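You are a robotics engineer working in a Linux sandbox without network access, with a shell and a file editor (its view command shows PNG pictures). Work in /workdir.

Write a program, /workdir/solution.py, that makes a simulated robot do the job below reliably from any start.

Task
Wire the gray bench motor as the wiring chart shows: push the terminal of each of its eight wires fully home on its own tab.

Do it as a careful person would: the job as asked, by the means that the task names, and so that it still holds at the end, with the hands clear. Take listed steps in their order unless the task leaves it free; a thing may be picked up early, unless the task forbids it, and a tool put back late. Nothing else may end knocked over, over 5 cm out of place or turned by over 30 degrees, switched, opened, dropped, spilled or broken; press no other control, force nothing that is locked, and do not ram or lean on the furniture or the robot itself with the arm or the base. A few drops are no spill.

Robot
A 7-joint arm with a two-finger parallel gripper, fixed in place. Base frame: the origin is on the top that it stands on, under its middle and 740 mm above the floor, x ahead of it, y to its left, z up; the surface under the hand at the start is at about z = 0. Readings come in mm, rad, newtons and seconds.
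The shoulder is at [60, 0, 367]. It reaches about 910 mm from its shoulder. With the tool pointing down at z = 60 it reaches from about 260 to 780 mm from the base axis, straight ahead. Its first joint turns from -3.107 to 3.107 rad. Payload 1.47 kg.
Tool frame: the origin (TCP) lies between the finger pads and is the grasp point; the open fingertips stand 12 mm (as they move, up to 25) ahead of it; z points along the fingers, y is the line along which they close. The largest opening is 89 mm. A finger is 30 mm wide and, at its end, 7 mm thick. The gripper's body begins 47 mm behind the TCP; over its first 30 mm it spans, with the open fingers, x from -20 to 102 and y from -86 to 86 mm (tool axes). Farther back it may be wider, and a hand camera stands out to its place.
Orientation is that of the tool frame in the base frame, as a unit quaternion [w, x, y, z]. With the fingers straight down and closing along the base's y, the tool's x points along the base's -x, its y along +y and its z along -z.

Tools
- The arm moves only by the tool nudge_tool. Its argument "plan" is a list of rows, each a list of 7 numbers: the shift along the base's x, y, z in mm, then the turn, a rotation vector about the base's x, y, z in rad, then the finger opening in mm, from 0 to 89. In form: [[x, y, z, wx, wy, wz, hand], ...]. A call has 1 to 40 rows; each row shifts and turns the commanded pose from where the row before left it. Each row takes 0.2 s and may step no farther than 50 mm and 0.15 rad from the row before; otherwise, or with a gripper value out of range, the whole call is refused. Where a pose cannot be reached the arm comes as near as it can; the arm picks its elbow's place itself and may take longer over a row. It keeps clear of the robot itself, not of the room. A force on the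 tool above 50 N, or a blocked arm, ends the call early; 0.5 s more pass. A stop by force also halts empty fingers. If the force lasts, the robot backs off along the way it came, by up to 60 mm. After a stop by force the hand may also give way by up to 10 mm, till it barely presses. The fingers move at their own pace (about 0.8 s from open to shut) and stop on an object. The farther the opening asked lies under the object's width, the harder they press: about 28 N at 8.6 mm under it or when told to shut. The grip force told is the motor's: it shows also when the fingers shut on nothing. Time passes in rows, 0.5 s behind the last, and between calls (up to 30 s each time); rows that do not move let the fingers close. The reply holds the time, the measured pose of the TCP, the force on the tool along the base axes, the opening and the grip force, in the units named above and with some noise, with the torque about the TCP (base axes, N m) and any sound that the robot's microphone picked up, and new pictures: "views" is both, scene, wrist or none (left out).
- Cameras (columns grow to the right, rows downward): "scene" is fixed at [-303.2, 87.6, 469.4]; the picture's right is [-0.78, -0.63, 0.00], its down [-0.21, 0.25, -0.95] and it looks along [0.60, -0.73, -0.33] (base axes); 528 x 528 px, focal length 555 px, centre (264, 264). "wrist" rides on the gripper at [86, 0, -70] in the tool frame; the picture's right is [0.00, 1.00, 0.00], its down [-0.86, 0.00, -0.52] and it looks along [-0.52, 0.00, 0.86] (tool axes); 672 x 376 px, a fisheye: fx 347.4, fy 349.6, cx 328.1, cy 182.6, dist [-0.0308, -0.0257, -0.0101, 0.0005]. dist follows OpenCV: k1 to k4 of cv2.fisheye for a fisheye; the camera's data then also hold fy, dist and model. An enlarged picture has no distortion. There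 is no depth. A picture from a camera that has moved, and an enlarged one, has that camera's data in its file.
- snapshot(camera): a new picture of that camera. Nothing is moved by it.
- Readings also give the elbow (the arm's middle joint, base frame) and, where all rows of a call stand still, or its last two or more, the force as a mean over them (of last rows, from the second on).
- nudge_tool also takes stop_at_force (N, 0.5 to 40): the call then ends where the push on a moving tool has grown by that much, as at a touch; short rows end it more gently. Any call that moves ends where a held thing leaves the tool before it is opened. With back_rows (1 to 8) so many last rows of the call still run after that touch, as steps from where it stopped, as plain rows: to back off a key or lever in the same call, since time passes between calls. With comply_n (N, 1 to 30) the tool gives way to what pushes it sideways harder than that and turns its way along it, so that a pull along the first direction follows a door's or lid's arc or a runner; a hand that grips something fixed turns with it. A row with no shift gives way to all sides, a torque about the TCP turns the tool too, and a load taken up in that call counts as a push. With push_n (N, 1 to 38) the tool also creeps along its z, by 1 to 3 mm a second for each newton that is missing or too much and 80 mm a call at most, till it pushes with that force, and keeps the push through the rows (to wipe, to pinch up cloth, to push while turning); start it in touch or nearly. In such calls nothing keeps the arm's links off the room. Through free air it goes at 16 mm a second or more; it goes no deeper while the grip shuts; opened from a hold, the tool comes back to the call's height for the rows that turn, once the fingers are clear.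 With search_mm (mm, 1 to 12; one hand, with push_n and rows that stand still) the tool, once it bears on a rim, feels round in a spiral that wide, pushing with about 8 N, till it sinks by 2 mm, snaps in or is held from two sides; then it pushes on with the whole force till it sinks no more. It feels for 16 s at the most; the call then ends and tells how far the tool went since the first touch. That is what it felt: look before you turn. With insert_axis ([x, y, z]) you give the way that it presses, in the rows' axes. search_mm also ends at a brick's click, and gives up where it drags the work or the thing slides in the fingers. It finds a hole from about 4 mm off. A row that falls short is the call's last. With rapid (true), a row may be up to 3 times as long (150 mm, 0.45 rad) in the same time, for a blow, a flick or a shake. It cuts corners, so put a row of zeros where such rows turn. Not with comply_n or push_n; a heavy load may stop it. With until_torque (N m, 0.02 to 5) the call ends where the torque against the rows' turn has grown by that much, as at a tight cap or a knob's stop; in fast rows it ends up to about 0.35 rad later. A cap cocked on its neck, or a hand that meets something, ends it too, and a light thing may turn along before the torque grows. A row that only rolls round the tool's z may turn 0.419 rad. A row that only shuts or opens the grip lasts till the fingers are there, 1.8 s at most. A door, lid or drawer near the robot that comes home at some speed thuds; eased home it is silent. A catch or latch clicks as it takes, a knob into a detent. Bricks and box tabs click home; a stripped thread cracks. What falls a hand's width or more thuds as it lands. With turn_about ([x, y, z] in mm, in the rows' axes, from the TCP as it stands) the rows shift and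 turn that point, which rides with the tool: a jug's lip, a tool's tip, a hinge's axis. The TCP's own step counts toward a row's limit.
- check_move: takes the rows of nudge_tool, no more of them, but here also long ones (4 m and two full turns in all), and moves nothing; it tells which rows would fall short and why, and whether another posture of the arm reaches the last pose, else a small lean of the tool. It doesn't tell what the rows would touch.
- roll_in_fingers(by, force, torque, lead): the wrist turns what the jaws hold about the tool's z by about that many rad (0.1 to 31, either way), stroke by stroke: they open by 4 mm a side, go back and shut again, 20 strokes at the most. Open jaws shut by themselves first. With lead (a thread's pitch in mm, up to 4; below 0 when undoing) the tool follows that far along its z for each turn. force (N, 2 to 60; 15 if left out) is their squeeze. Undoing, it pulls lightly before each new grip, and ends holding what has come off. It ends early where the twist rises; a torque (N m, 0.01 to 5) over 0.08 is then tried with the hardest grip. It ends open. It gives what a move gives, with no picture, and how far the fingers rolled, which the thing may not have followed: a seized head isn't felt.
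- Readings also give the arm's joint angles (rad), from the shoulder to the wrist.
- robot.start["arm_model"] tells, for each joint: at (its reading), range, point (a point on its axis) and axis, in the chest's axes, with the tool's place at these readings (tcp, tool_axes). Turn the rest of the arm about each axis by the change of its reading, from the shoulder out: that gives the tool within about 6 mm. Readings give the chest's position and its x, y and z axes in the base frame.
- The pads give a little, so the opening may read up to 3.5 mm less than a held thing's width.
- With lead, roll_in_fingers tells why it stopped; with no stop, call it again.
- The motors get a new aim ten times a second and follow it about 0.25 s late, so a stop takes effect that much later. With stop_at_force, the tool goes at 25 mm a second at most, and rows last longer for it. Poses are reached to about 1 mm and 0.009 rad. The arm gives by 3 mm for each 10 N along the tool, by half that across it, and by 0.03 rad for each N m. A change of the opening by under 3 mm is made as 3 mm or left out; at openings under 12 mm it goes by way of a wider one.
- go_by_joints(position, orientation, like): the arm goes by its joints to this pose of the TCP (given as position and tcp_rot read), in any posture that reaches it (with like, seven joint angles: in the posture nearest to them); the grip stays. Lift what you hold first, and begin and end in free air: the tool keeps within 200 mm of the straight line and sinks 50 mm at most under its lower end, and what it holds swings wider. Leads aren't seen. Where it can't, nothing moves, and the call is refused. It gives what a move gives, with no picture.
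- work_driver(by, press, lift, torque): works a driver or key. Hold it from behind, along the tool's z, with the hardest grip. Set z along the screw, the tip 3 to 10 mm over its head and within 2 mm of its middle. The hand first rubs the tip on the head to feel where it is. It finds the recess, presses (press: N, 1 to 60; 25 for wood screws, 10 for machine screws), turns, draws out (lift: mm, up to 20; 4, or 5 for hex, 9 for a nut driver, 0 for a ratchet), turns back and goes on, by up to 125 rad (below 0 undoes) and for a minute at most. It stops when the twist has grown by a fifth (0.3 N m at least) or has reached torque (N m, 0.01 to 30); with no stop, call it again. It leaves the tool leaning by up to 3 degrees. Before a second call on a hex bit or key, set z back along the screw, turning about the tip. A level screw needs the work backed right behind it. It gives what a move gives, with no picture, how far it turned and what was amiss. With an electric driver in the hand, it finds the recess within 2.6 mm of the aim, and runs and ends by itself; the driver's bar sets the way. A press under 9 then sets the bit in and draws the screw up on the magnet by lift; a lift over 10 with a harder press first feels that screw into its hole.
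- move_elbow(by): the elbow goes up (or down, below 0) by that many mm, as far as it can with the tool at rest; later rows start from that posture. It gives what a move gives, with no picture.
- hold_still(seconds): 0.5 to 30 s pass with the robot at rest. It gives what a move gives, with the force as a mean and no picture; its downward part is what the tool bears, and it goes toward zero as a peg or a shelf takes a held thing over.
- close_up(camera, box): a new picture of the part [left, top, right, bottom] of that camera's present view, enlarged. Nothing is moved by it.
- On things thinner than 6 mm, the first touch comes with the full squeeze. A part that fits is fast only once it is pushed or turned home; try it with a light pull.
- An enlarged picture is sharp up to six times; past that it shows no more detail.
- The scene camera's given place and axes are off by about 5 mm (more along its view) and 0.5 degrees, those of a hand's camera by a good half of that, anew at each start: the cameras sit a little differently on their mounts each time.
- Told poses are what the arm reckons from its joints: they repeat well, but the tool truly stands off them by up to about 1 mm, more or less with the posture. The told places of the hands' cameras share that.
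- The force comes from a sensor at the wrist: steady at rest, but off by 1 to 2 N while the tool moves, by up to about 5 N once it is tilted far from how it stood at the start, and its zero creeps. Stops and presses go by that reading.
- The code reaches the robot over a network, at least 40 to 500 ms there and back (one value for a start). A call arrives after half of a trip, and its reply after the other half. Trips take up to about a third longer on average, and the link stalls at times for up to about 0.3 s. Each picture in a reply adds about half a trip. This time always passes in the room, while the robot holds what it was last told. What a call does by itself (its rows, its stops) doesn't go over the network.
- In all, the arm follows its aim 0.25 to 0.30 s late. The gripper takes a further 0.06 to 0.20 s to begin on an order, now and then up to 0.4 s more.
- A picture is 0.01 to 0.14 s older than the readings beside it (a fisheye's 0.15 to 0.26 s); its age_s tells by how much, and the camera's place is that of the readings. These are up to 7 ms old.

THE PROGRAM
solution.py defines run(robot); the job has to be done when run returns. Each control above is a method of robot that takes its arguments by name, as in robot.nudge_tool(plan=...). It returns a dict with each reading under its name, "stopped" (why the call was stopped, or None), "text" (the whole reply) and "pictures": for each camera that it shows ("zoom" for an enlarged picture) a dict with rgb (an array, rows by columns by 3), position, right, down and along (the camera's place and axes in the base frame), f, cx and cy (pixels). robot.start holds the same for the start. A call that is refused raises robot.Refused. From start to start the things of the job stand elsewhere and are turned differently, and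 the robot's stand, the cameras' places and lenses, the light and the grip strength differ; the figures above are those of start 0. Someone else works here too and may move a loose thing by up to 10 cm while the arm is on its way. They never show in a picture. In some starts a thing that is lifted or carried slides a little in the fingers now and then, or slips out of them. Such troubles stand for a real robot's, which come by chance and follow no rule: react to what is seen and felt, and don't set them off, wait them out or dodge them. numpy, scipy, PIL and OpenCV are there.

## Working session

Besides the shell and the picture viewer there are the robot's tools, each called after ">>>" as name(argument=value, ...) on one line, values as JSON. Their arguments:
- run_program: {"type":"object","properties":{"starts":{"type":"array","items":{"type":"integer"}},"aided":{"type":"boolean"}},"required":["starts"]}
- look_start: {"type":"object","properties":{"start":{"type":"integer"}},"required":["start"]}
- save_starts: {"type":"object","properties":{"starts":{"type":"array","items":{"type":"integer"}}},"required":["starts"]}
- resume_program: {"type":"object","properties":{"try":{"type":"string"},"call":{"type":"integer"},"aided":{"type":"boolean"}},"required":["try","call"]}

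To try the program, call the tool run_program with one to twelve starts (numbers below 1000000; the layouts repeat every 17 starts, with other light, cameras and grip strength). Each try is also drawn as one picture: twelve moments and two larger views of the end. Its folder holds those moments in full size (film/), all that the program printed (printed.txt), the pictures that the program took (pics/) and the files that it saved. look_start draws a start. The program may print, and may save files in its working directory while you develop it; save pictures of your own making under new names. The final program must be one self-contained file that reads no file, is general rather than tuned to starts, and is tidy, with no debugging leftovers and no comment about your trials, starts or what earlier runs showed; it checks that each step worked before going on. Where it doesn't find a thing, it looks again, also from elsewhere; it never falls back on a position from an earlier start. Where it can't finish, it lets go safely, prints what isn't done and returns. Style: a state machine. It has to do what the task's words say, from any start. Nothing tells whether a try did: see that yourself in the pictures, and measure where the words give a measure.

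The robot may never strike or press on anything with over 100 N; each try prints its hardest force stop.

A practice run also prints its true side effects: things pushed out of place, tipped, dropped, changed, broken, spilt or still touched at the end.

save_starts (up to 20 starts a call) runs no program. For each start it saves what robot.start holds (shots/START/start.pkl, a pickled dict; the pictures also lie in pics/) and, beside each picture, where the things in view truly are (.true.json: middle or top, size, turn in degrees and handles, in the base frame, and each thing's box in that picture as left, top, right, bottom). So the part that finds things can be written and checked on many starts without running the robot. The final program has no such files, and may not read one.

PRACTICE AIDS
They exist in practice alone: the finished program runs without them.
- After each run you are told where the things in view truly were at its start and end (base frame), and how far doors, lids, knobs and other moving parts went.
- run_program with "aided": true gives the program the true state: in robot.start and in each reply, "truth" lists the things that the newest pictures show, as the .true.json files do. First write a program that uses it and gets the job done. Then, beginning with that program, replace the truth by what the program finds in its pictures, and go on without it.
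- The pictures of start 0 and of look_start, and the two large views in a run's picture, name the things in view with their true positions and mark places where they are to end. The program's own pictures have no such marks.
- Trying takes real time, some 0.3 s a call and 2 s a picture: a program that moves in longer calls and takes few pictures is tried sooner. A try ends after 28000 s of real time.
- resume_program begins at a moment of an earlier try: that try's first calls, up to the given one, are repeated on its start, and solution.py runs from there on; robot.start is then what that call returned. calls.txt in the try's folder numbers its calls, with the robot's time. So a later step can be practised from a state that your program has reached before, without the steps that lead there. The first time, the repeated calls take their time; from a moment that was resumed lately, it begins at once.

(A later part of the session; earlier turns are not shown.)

```bash
cd /workdir; ls; ls dev src runs | tail -80; wc -l src/*.py; cat dev/build.sh
```

```text
__pycache__
dev
log.txt
pics
runs
shots
solution.py
src
start0
v
043_start301589
043_start416443
043_start49302
043_start535759
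043_start607526
043_start710982
043_start740042
043_start743434
043_start786245
043_start841313
043_start843431
044_start535759
044_start740042
045_start302
045_start303
045_start304
045_start305
045_start307
045_start308
045_start310
045_start312
045_start315
045_start321
045_start324
045_start327
046_start405
046_start406
046_start407
046_start408
046_start409
046_start410
046_start411
046_start412
046_start413
046_start414
046_start415
046_start416
047_start400
047_start405
047_start406
047_start407
047_start409
047_start410
047_start412
047_start423
047_start424
047_start429
048_start405
049_start405
050_start405
051_start440
051_start441
051_start444
051_start446
051_start451
051_start456
051_start457
051_start458
051_start463
051_start473
051_start474
051_start480
052_start440
052_start441
052_start446
052_start451
052_start457
052_start463
052_start474
052_start480

src:
10_model.py
20_motor.py
30_colours.py
40_terminals.py
50_plan.py
60_arm.py
70_job.py
90_run.py
  250 src/10_model.py
  141 src/20_motor.py
   74 src/30_colours.py
  244 src/40_terminals.py
  298 src/50_plan.py
  189 src/60_arm.py
  558 src/70_job.py
    2 src/90_run.py
 1756 total
#!/bin/bash
# build.sh dev [extra.py] | final
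cd /workdir
if [ "$1" = final ]; then cat src/*.py | grep -v '#DEV' > solution.py; else cat src/*.py dev/devtail.py $2 > solution.py; fi
python -m py_compile solution.py && wc -l solution.py
```

```bash
cd /workdir; cat src/10_model.py src/20_motor.py src/30_colours.py
```

```text
"""Wires the bench motor: every spade terminal goes onto the tab that the chart gives for its colour.

Lengths are in mm and angles in degrees unless a name says otherwise. Once the motor is found, all
places are in the motor frame: its origin is on the table under the middle of the lower row of tabs,
x points into the motor, y to the left and z up.
"""
import contextlib
import itertools
from collections import Counter
from dataclasses import dataclass
from functools import lru_cache

import cv2
import numpy as np
from scipy import ndimage
from scipy.optimize import least_squares
from scipy.sparse.csgraph import connected_components, dijkstra
from scipy.spatial import cKDTree
from scipy.spatial.transform import Rotation


# ---------------------------------------------------------------- geometry

class Pose:
    """A rigid transform."""

    def __init__(self, p=(0, 0, 0), R=None):
        self.p = np.array(p, float)
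        self.R = np.eye(3) if R is None else np.array(R, float)

    def __call__(self, points):
        return np.asarray(points, float) @ self.R.T + self.p

    def __matmul__(self, other):
        return Pose(self(other.p), self.R @ other.R)

    def inverse(self):
        return Pose(-self.p @ self.R, self.R.T)

    def shifted(self, by):
        return Pose(self.p + by, self.R)

    def at_height(self, z):
        return Pose([self.p[0], self.p[1], z], self.R)

    def varied(self, change):
        """This pose after a shift and a rotation vector (rad), both in its own axes."""
        return self @ Pose(change[:3], Rotation.from_rotvec(change[3:6]).as_matrix())


def turn(axis, angle):
    return Rotation.from_euler(axis, angle, degrees=True).as_matrix()


def turn_between(start, end):
    return Rotation.from_matrix(end @ start.T).as_rotvec()


def bearing(vector):
    return float(np.degrees(np.arctan2(vector[1], vector[0])))


def wrapped(angle, around=0.0):
    return (angle - around + 180) % 360 - 180 + around


def unit(vector):
    return vector / (np.linalg.norm(vector, axis=-1, keepdims=True) + 1e-12)


def facing(yaw, tilt=0.0):
    """Tool axes with the fingers down and the camera looking along yaw; tilt swings the tips ahead."""
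    return turn('z', yaw) @ turn('y', -tilt) @ np.diag([-1.0, 1.0, -1.0])


def corners(box):
    """The corners of a box (x0, x1, y0, y1, z0, z1)."""
    return np.array(list(itertools.product(box[0:2], box[2:4], box[4:6])), float)


def lattice(box, step):
    """Points that fill a box, at most one step apart."""
    spans = [np.linspace(low, high, int(np.ceil((high - low) / step)) + 1) for low, high in np.reshape(box, (3, 2))]
    return np.stack(np.meshgrid(*spans), -1).reshape(-1, 3)


# ---------------------------------------------------------------- the shapes of motor, terminal and hand

# Feet of the tabs in the chart's order: the lower row from the left, then the upper row from the left.
TABS = np.array([[0, 45, 56], [0, 15, 56], [0, -15, 56], [0, -45, 56],
                 [0, 58, 98], [0, 28, 98], [0, -2, 98], [0, -34, 98]], float)
TAB_NAMES = ['START', 'COM', 'RUN', 'CAP', 'LINE', 'NEUT', 'LINK', 'GND']
TAB_MIDDLES = TABS + [-2.5, 0, 0]
TAB_PLATE = corners((0, 0.05, -5.75, 5.75, -3.6, 3.6))
TAB_BLADE = np.vstack([corners((-8.1, 0, -3.05, 3.05, -0.45, 0.45)), corners((-9.55, -9.5, -2, 2, -0.25, 0.25))])
TAB_STRAP = corners((0, 0.05, 0, 30, -1.7, 1.7)) + TABS[6]
MOTOR_BOXES = [(5, 170, -105, 105, 25, 132), (25, 170, -125, 125, 0, 165), (-1, 6, -62, 72, 43, 125)]

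# A terminal's frame lies at its middle, with x toward its mouth and y across its width.
HALF_LENGTH, HALF_WIDTH, HALF_HEIGHT = 13.5, 5.3, 3.3
SLEEVE_LENGTH, BARREL_RADIUS = 16.0, 3.2
SLEEVE = corners((-2.5, HALF_LENGTH, -HALF_WIDTH, HALF_WIDTH, -HALF_HEIGHT, HALF_HEIGHT))
BARREL = np.array([turn('x', angle) @ [x, BARREL_RADIUS, 0]
                   for x in (-HALF_LENGTH, -2.5) for angle in range(0, 360, 30)])


def fingertip(opening):
    """How far the fingertips stand ahead of the TCP; they swing on links of 55 mm."""
    return float(np.sqrt(55 ** 2 - (opening / 2 - 8.5) ** 2) - 29.8)


def hand_boxes(opening):
    """The hand as boxes in the tool frame; the first two are the finger plates."""
    half, tip = opening / 2, fingertip(opening)
    one_side = [(15, half, half + 7, tip - 37, tip),
                (7.5, half + 7, half + 14, tip - 37, tip - 5),
                (14, half + 1, half + 17, -47, tip - 35),
                (8, half + 17, half + 27, -47, tip - 39),
                (8, half + 27, half + 39, -47, tip - 48),
                (8, half + 27, min(52 + 0.9 * half, 87), -70, tip - 57)]
    boxes = [(-x, x, *sorted((side * y0, side * y1)), z0, z1)
             for x, y0, y1, z0, z1 in one_side for side in (1, -1)]
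    body = [(-22, 22, -43, 43, -77, -47), (-14, 14, -51, 51, -110, -47), (-30, 30, -37, 37, -240, -77),
            (-42, 42, -22, 22, -240, -77), (-22, 22, -48, 48, -240, -110), (-55, -30, -15, 15, -120, -81)]
    camera = [(69, 103, -22, 22, -96, -61), (34, 85, -6, 6, -140, -85)]
    return np.array(boxes + body + camera)


# ---------------------------------------------------------------- cameras

class View:
    """A picture with the pose of its camera and, for the wrist camera, of the hand in front of it."""

    def __init__(self, picture, camera, tool=None, opening=None):
        self.picture, self.camera, self.tool, self.opening = picture, camera, tool, opening
        self.rgb = picture['rgb']
        self.height, self.width = self.rgb.shape[:2]

    def project(self, points, camera=None):
        lens = self.picture
        x, y, z = np.moveaxis((camera or self.camera).inverse()(points), -1, 0)
        if lens.get('model') == 'fisheye':
            radius = np.hypot(x, y) + 1e-9
            scale = self._distorted(np.arctan2(radius, z)) / radius
        else:
            scale = 1 / np.maximum(z, 1.0)
        return np.stack([lens['cx'] + lens['f'] * x * scale,
                         lens['cy'] + lens.get('fy', lens['f']) * y * scale], -1)

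    def _distorted(self, angle):
        return angle * np.polyval([*self.picture['dist'][::-1], 1], angle ** 2)

    def rays(self, pixels):
        lens = self.picture
        flat = (np.asarray(pixels, float) - [lens['cx'], lens['cy']]) / [lens['f'], lens.get('fy', lens['f'])]
        ahead = np.ones(flat.shape[:-1])
        if lens.get('model') == 'fisheye':
            radius, angles = np.linalg.norm(flat, axis=-1) + 1e-9, np.linspace(0, 1.25, 200)
            ahead = radius / np.tan(np.interp(radius, self._distorted(angles), angles))
        return unit(np.concatenate([flat, ahead[..., None]], -1)) @ self.camera.R.T

    def on_level(self, pixels, z):
        """Where the pixels' rays come down to the height z."""
        rays = self.rays(pixels)
        return self.camera.p + rays * ((z - self.camera.p[2]) / np.minimum(rays[..., 2:], -1e-3))

    def scale(self, point):
        """Pixels for each mm at a point."""
        return self.picture['f'] / max(self.camera.inverse()(point)[2], 1.0)

    def covered(self, solids, margin=0):
        """The mask of the pixels that these convex solids cover."""
        mask = np.zeros((self.height, self.width), np.uint8)
        for solid in solids:
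            pixels = np.clip(self.project(solid) - 0.5, -1e5, 1e5)
            cv2.fillConvexPoly(mask, cv2.convexHull(np.round(pixels * 8).astype(np.int32)), 1, shift=3)
        return cv2.dilate(mask, disc(margin)) > 0

    def hand(self):
        """The parts of the hand that stand in the picture."""
        return [self.tool(corners(box)) for box in hand_boxes(self.opening)[:13]]


def disc(radius):
    size = 2 * int(round(radius)) + 1
    return cv2.getStructuringElement(cv2.MORPH_ELLIPSE, (size, size))


def sample(image, pixels, outside=0.0):
    """Values of an image between its pixels, whose middles lie at half numbers."""
    return ndimage.map_coordinates(np.asarray(image, np.float32), [pixels[..., 1] - 0.5, pixels[..., 0] - 0.5],
                                   order=1, cval=outside)


def outline(view, solids, hidden=(), gap=3.0):
    """Points on the seen outline of a union of convex solids, and the outline's normals in the picture."""
    shapes = []
    for solid in [*solids, *hidden]:
        pixels = view.project(solid)
        ring = cv2.convexHull(pixels.astype(np.float32), returnPoints=False)[:, 0]
        sides = np.roll(pixels[ring], -1, 0) - pixels[ring]
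        normals = unit(sides[:, ::-1] * [1, -1])
        normals *= np.sign(((pixels[ring] - pixels.mean(0)) * normals).sum())
        shapes.append((solid[ring], np.linalg.norm(sides, axis=1), normals, (normals * pixels[ring]).sum(1)))
    points, directions, owners = [], [], []
    for index, (ring, lengths, normals, _) in enumerate(shapes[:len(solids)]):
        for start, end, length, normal in zip(ring, np.roll(ring, -1, 0), lengths, normals):
            count = min(int(length / gap), 60)
            points += [start + (end - start) * (k + 1) / (count + 1) for k in range(count)]
            directions += [normal] * count
            owners += [index] * count
    points, directions = np.reshape(points, (-1, 3)), np.reshape(directions, (-1, 2))
    pixels = view.project(points)
    seen = ((pixels > 4) & (pixels < [view.width - 4, view.height - 4])).all(1)
    for index, (_, _, normals, offsets) in enumerate(shapes):
        margin = 1.5 if index < len(solids) else 4.0
        seen &= ((pixels @ normals.T - offsets).max(1) > margin) | (np.array(owners) == index)
    return points[seen], directions[seen]


def falling_edges(image, pixels, normals, reach):
    """The steepest fall of a grey image, or change of a coloured one, along each normal: its pixel and slope."""
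    steps = np.arange(-reach - 1, reach + 1.01, 0.5)
    lines = pixels[:, None] + steps[None, :, None] * normals[:, None]
    profiles = [sample(channel, lines) for channel in cv2.split(image)]
    falls = -2 * ndimage.gaussian_filter1d(profiles, 1.5, axis=2, order=1, mode='nearest')
    fall = falls[0] if len(falls) == 1 else np.linalg.norm(falls, axis=0)
    rows, best = np.arange(len(pixels)), fall[:, 1:-1].argmax(1) + 1
    before, peak, after = fall[rows, best - 1], fall[rows, best], fall[rows, best + 1]
    fraction = np.clip((after - before) / np.maximum(2 * (2 * peak - before - after), 1e-9), -1, 1)
    return pixels + (steps[best] + 0.5 * fraction)[:, None] * normals, peak


def edge_misses(view, camera, points, normals, pixels):
    """How far the points lie outside the edges found for them."""
    return ((view.project(points, camera) - pixels) * normals).sum(1)


def softened(misses, size):
    """Residuals for a least-squares fit in which misses far above this size count for little."""
    return misses / (1 + (misses / size) ** 2) ** 0.35


def peaks(image, radius, floor, count):
    """The pixels of the strongest local maxima."""
    rows, columns = np.nonzero((image >= cv2.dilate(image, disc(radius))) & (image > floor))
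    order = np.argsort(-image[rows, columns])[:count]
    return np.stack([columns[order], rows[order]], 1) + 0.5


# ---------------------------------------------------------------- finding the motor

def wire_fans(views):
    """Places on the table where thin lines of several wire colours lie together, the likeliest first."""
    cell, cells = 15.0, 120
    seen = np.zeros((3, cells, cells), np.float32)
    for view in views:
        rgb = cv2.GaussianBlur(view.rgb.astype(np.float32), (0, 0), 0.6) + 8
        for channel, lead in enumerate((1.9, 1.12, 1.35)):
            mask = (rgb[..., channel] > lead * np.delete(rgb, channel, 2).max(2)).astype(np.uint8)
            wide = cv2.dilate(cv2.erode(mask, disc(3)), disc(12))
            places = view.on_level(np.argwhere(mask > wide)[:, ::-1] + 0.5, 2.0)
            index = np.floor(places[:, :2] / cell + cells / 2).astype(int)
            index = index[((index >= 0) & (index < cells)).all(1)]
            seen[channel, index[:, 1], index[:, 0]] = 1
    nearby = [cv2.filter2D(layer, -1, disc(150 / cell).astype(np.float32)) for layer in seen]
    score = cv2.GaussianBlur(np.prod(np.clip(nearby, 0.5, np.reshape([8, 40, 30], (3, 1, 1))), axis=0), (0, 0), 3)
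    places = (peaks(score, 12, 20, 3) - cells / 2) * cell
    return [place for place in places if 250 < np.linalg.norm(place) < 760]


def brassiness(view):
    rgb = view.rgb.astype(np.float32)
    return (rgb[..., 0] + rgb[..., 1]) / 2 - rgb[..., 2]


def brass_spots(view, scale):
    """How much each pixel looks like the middle of a brass piece of a tab's size."""
    smooth = cv2.GaussianBlur(brassiness(view), (0, 0), 2.2 * scale)
    size = 2 * int(7.5 * scale) + 1
    spots = cv2.morphologyEx(smooth, cv2.MORPH_TOPHAT, np.ones((size, size), np.uint8))
    return np.where(view.covered(view.hand()), 0, spots).astype(np.float32)


def find_board(view):
    """The motor frame from the pattern of the tabs in a picture taken from above, or None."""
    scale = view.picture['f'] / (view.camera.p[2] - TABS[:, 2].mean())
    spots = peaks(brass_spots(view, scale), 8 * scale, 14, 90)
    best, best_score = None, 5.0
    for left, right in ((0, 3), (0, 2), (1, 3), (4, 6), (5, 7)):
        places = view.on_level(spots, TABS[left, 2])
        spans = np.linalg.norm(places[:, None] - places[None], axis=2)
        for i, j in np.argwhere(abs(spans / (TABS[left, 1] - TABS[right, 1]) - 1) < 0.07):
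            R = turn('z', bearing(places[i] - places[j]) - 90)
            frame = Pose((places[i] + places[j] - R @ (TAB_MIDDLES[left] + TAB_MIDDLES[right])) / 2, R)
            if frame.inverse()(view.camera.p)[0] > -20:
                continue
            misses = np.linalg.norm(view.project(frame(TAB_MIDDLES))[:, None] - spots, axis=2).min(1) / scale
            score = np.exp(-(misses / 3.5) ** 2).sum()
            if score > best_score:
                best, best_score = frame, score
    note('find_board', round(best_score, 2), len(spots))  #DEV
    return best


class Calibration:
    """Fits the motor frame and the error of the wrist camera's mount to the outlines of tabs and fingers."""

    SOLIDS = [shape + foot for foot in TABS for shape in (TAB_PLATE, TAB_BLADE)]
    # Expected sizes of the unknowns: frame shift and turn, mount shift and turn, swelling of outlines.
    SPREAD = np.array([30, 30, 0.3, 0.001, 0.001, 0.2, 4, 4, 6, 0.015, 0.015, 0.015, 0.3])

    def __init__(self, frame):
        self.first_guess = frame
        self.unknowns = np.zeros(13)
        self.told, self.edges, self.fingers = [], [], []

    @property
    def frame(self):
        return self.first_guess.varied(self.unknowns[:6])

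    @property
    def mount(self):
        return self.unknowns[6:12]

    def _corrected(self, told):
        back = self.frame.inverse()
        return View(told.picture, back @ told.camera.varied(self.mount), back @ told.tool, told.opening)

    def _measure(self, told, reach, shift=0.0):
        view = self._corrected(told)
        points, normals = outline(view, self.SOLIDS, [TAB_STRAP, *view.hand()], gap=2.0)
        scale = view.scale(TABS.mean(0))
        pixels, slope = falling_edges(brassiness(view), view.project(points) + shift, normals, reach * scale)
        sharp = slope > 6
        return points[sharp], normals[sharp] / scale, pixels[sharp]

    def _misses(self, unknowns):
        back = self.first_guess.varied(unknowns[:6]).inverse()
        return [edge_misses(told, back @ told.camera.varied(unknowns[6:12]), *edges) + unknowns[12]
                for told, edges in zip(self.told, self.edges)]

    def _solve(self):
        def residuals(unknowns):
            fingers = [4 * softened(edge_misses(told, told.camera.varied(unknowns[6:12]), *edges), 0.3)
                       for told, edges in self.fingers]
            return np.concatenate([*(softened(misses, 0.15) for misses in self._misses(unknowns)),
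                                   *fingers, unknowns / self.SPREAD])
        self.unknowns = least_squares(residuals, self.unknowns, x_scale=self.SPREAD, max_nfev=25).x

    def add_board(self, told):
        """Takes in a view, posed as the robot told it; returns whether the tabs were found in it."""
        view = self._corrected(told)
        scale = view.scale(TABS.mean(0))
        steps = np.arange(-16, 16.1, 0.5) * scale
        shifts = np.stack(np.meshgrid(steps, steps), -1).reshape(-1, 1, 2)
        match = np.sqrt(sample(brass_spots(view, scale), view.project(TAB_MIDDLES) + shifts)).sum(1)
        before = self.unknowns
        self.told.append(told)
        self.edges.append(self._measure(told, 2.0, shifts[match.argmax()]))
        for reach in (1.2, 0.6):
            self._solve()
            self.edges[-1] = self._measure(told, reach)
        self._solve()
        misses = abs(self._misses(self.unknowns)[-1])
        note('calib', len(misses), np.round([np.median(abs(m)) for m in self._misses(self.unknowns)], 3), np.round(self.unknowns * np.r_[1, 1, 1, 57.3, 57.3, 57.3, 1, 1, 1, 57.3, 57.3, 57.3, 1], 2))  #DEV
        if (misses < 0.25).sum() > max(60, 0.6 * len(misses)):
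            return True
        del self.told[-1], self.edges[-1]
        self.unknowns = before
        return False

    def add_fingers(self, views):
        """Takes in views of the nearly shut fingers before several backgrounds; returns whether they were found."""
        told = View(views[-1].picture, views[-1].tool.inverse() @ views[-1].camera,
                    opening=np.mean([view.opening for view in views]))
        brightest = np.max([view.rgb.mean(2) for view in views], axis=0)
        half = told.opening / 2
        flanks = [([15, side * (half + 7.2), z], [side, 0]) for side in (1, -1) for z in np.linspace(14, 20, 12)]
        tips = [([15, side * (half + y), 23.7], [0, -1]) for side in (1, -1) for y in np.linspace(3.8, 5.8, 12)]
        points, normals = (np.array(part, float) for part in zip(*flanks, *tips))
        scale = told.scale(points[0])
        pixels, slope = falling_edges(-brightest, told.project(points, told.camera.varied(self.mount)),
                                      normals, 2.0 * scale)
        sharp = slope > 5
        self.fingers.append((told, (points[sharp], normals[sharp] / scale, pixels[sharp])))
        self._solve()
        note('fingers', sharp.sum(), edge_misses(told, told.camera.varied(self.mount), *self.fingers[-1][1])[::6], np.round([np.median(abs(m)) for m in self._misses(self.unknowns)], 3), np.round(self.unknowns * np.r_[1, 1, 1, 57.3, 57.3, 57.3, 1, 1, 1, 57.3, 57.3, 57.3, 1], 2))  #DEV
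        return sharp.mean() > 0.5


# ---------------------------------------------------------------- the chart and its colours

def read_swatches(view):
    """The paper's colour and those of the chart's eight patches in the order of TABS, or None."""
    smooth = cv2.GaussianBlur(view.rgb.astype(np.float32), (0, 0), 1.0)
    contrast = cv2.morphologyEx(smooth, cv2.MORPH_GRADIENT, disc(1)).max(2)
    _, labels, stats, middles = cv2.connectedComponentsWithStats((contrast < 12).astype(np.uint8), connectivity=4)
    patches = []
    for label in np.nonzero((stats[:, 4] > 600) & (stats[:, 4] < 12000))[0]:
        sides = cv2.minAreaRect(np.argwhere(labels == label).astype(np.float32))[1]
        if stats[label, 4] > 0.85 * sides[0] * sides[1] and max(sides) < 1.7 * min(sides):
            patches.append(label)
    patches = [label for label in patches if 0.6 < stats[label, 4] / np.median(stats[patches, 4]) < 1.6]
    if len(patches) != len(TABS):
        return None
    rays = view.rays(middles[patches])
    leftward, upward = (rays[:, 1:] / rays[:, :1]).T
    order = [k for row in np.argsort(upward).reshape(2, 4) for k in sorted(row, key=lambda k: -leftward[k])]
    inside = np.isin(labels, patches).astype(np.uint8)
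    paper = np.median(smooth[cv2.dilate(inside, disc(12)) > cv2.dilate(inside, disc(5))], axis=0)
    return paper, np.array([np.median(smooth[labels == patches[k]], axis=0) for k in order])


class Palette:
    """Tells for each pixel whose tab's colour it has."""

    TABLE = len(TABS)

    def __init__(self, paper, swatches, table):
        self.white = paper / paper.mean()
        paints, table = swatches / paper * 190, table / self.white
        shades = [(self.TABLE, table * light * [warmth, 1, 1 / warmth])
                  for light in (0.2, 0.3, 0.45, 0.6, 0.8, 1.0, 1.1, 1.2, 1.3, 1.4) for warmth in (0.97, 1.01, 1.05)]
        shades += [(self.TABLE, np.hypot(table, glare)) for glare in (70, 110)]
        shades = [(owner, shade) for owner, shade in shades if self._exposed(shade).min() < 215]
        for tab, paint in enumerate(paints):
            looks = [np.hypot(paint, gloss) for gloss in (0, 25, 45, 65)]
            looks += [paint * light * [warmth, 1, 1 / warmth] for light in (0.5, 0.7, 1.0) for warmth in (1.0, 1.1)]
            matt = np.sqrt(np.maximum(paint ** 2 - 45 ** 2, 0.3 * paint ** 2))
            looks += [matt * light for light in (0.75, 1.0, 1.25)]
            looks += [paint * light for light in (1.25, 1.4, 1.55) if np.median(paint) > 180]
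            shades += [(tab, look * share + 0.8 * table * (1 - share)) for look in looks for share in (1.0, 0.8, 0.6)]
        self.owners = np.array([owner for owner, _ in shades], np.uint8)
        self.tree = cKDTree(self._tones(np.array([self._exposed(shade) for _, shade in shades])))
        self.vivid = np.nonzero(np.linalg.norm(self._tones(paints)[:, :2], axis=1) > 0.65)[0]
        self.dark = np.nonzero(paints.max(1) < 135)[0]

    def _exposed(self, rgb):
        """A colour as the camera gives it: what is too bright burns out toward white."""
        return np.minimum(rgb + max(np.sort(rgb)[1:].mean() - 255, 0), 255 / self.white)

    @staticmethod
    def _tones(rgb):
        level = np.log(rgb + 12)
        return np.stack([level[..., 0] - level[..., 1], level[..., 2] - level[..., 1], 0.3 * level.max(-1)], -1)

    @lru_cache(maxsize=8)
    def labels(self, view):
        smooth = cv2.GaussianBlur(view.rgb.astype(np.float32), (0, 0), 0.8)
        labels = self.owners[self.tree.query(self._tones(smooth / self.white))[1]]
        # The blurred rim of a vivid thing looks like one of the dull colours.
        vivid = np.isin(labels, self.vivid).astype(np.uint8)
        labels[cv2.dilate(vivid, disc(2)) > vivid] = self.TABLE
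        return labels

    def masks(self, view, tab, scale):
        """The pixels of a tab's colour, made whole where another wire runs across, and those of the other colours."""
        labels = self.labels(view)
        own, foreign = (labels == tab).astype(np.uint8), ((labels != tab) & (labels != self.TABLE)).astype(np.uint8)
        own |= foreign & cv2.morphologyEx(own, cv2.MORPH_CLOSE, disc(2.5 * scale))
        own = cv2.morphologyEx(own, cv2.MORPH_CLOSE, disc(0.9 * scale))
        return own, foreign & ~own
```

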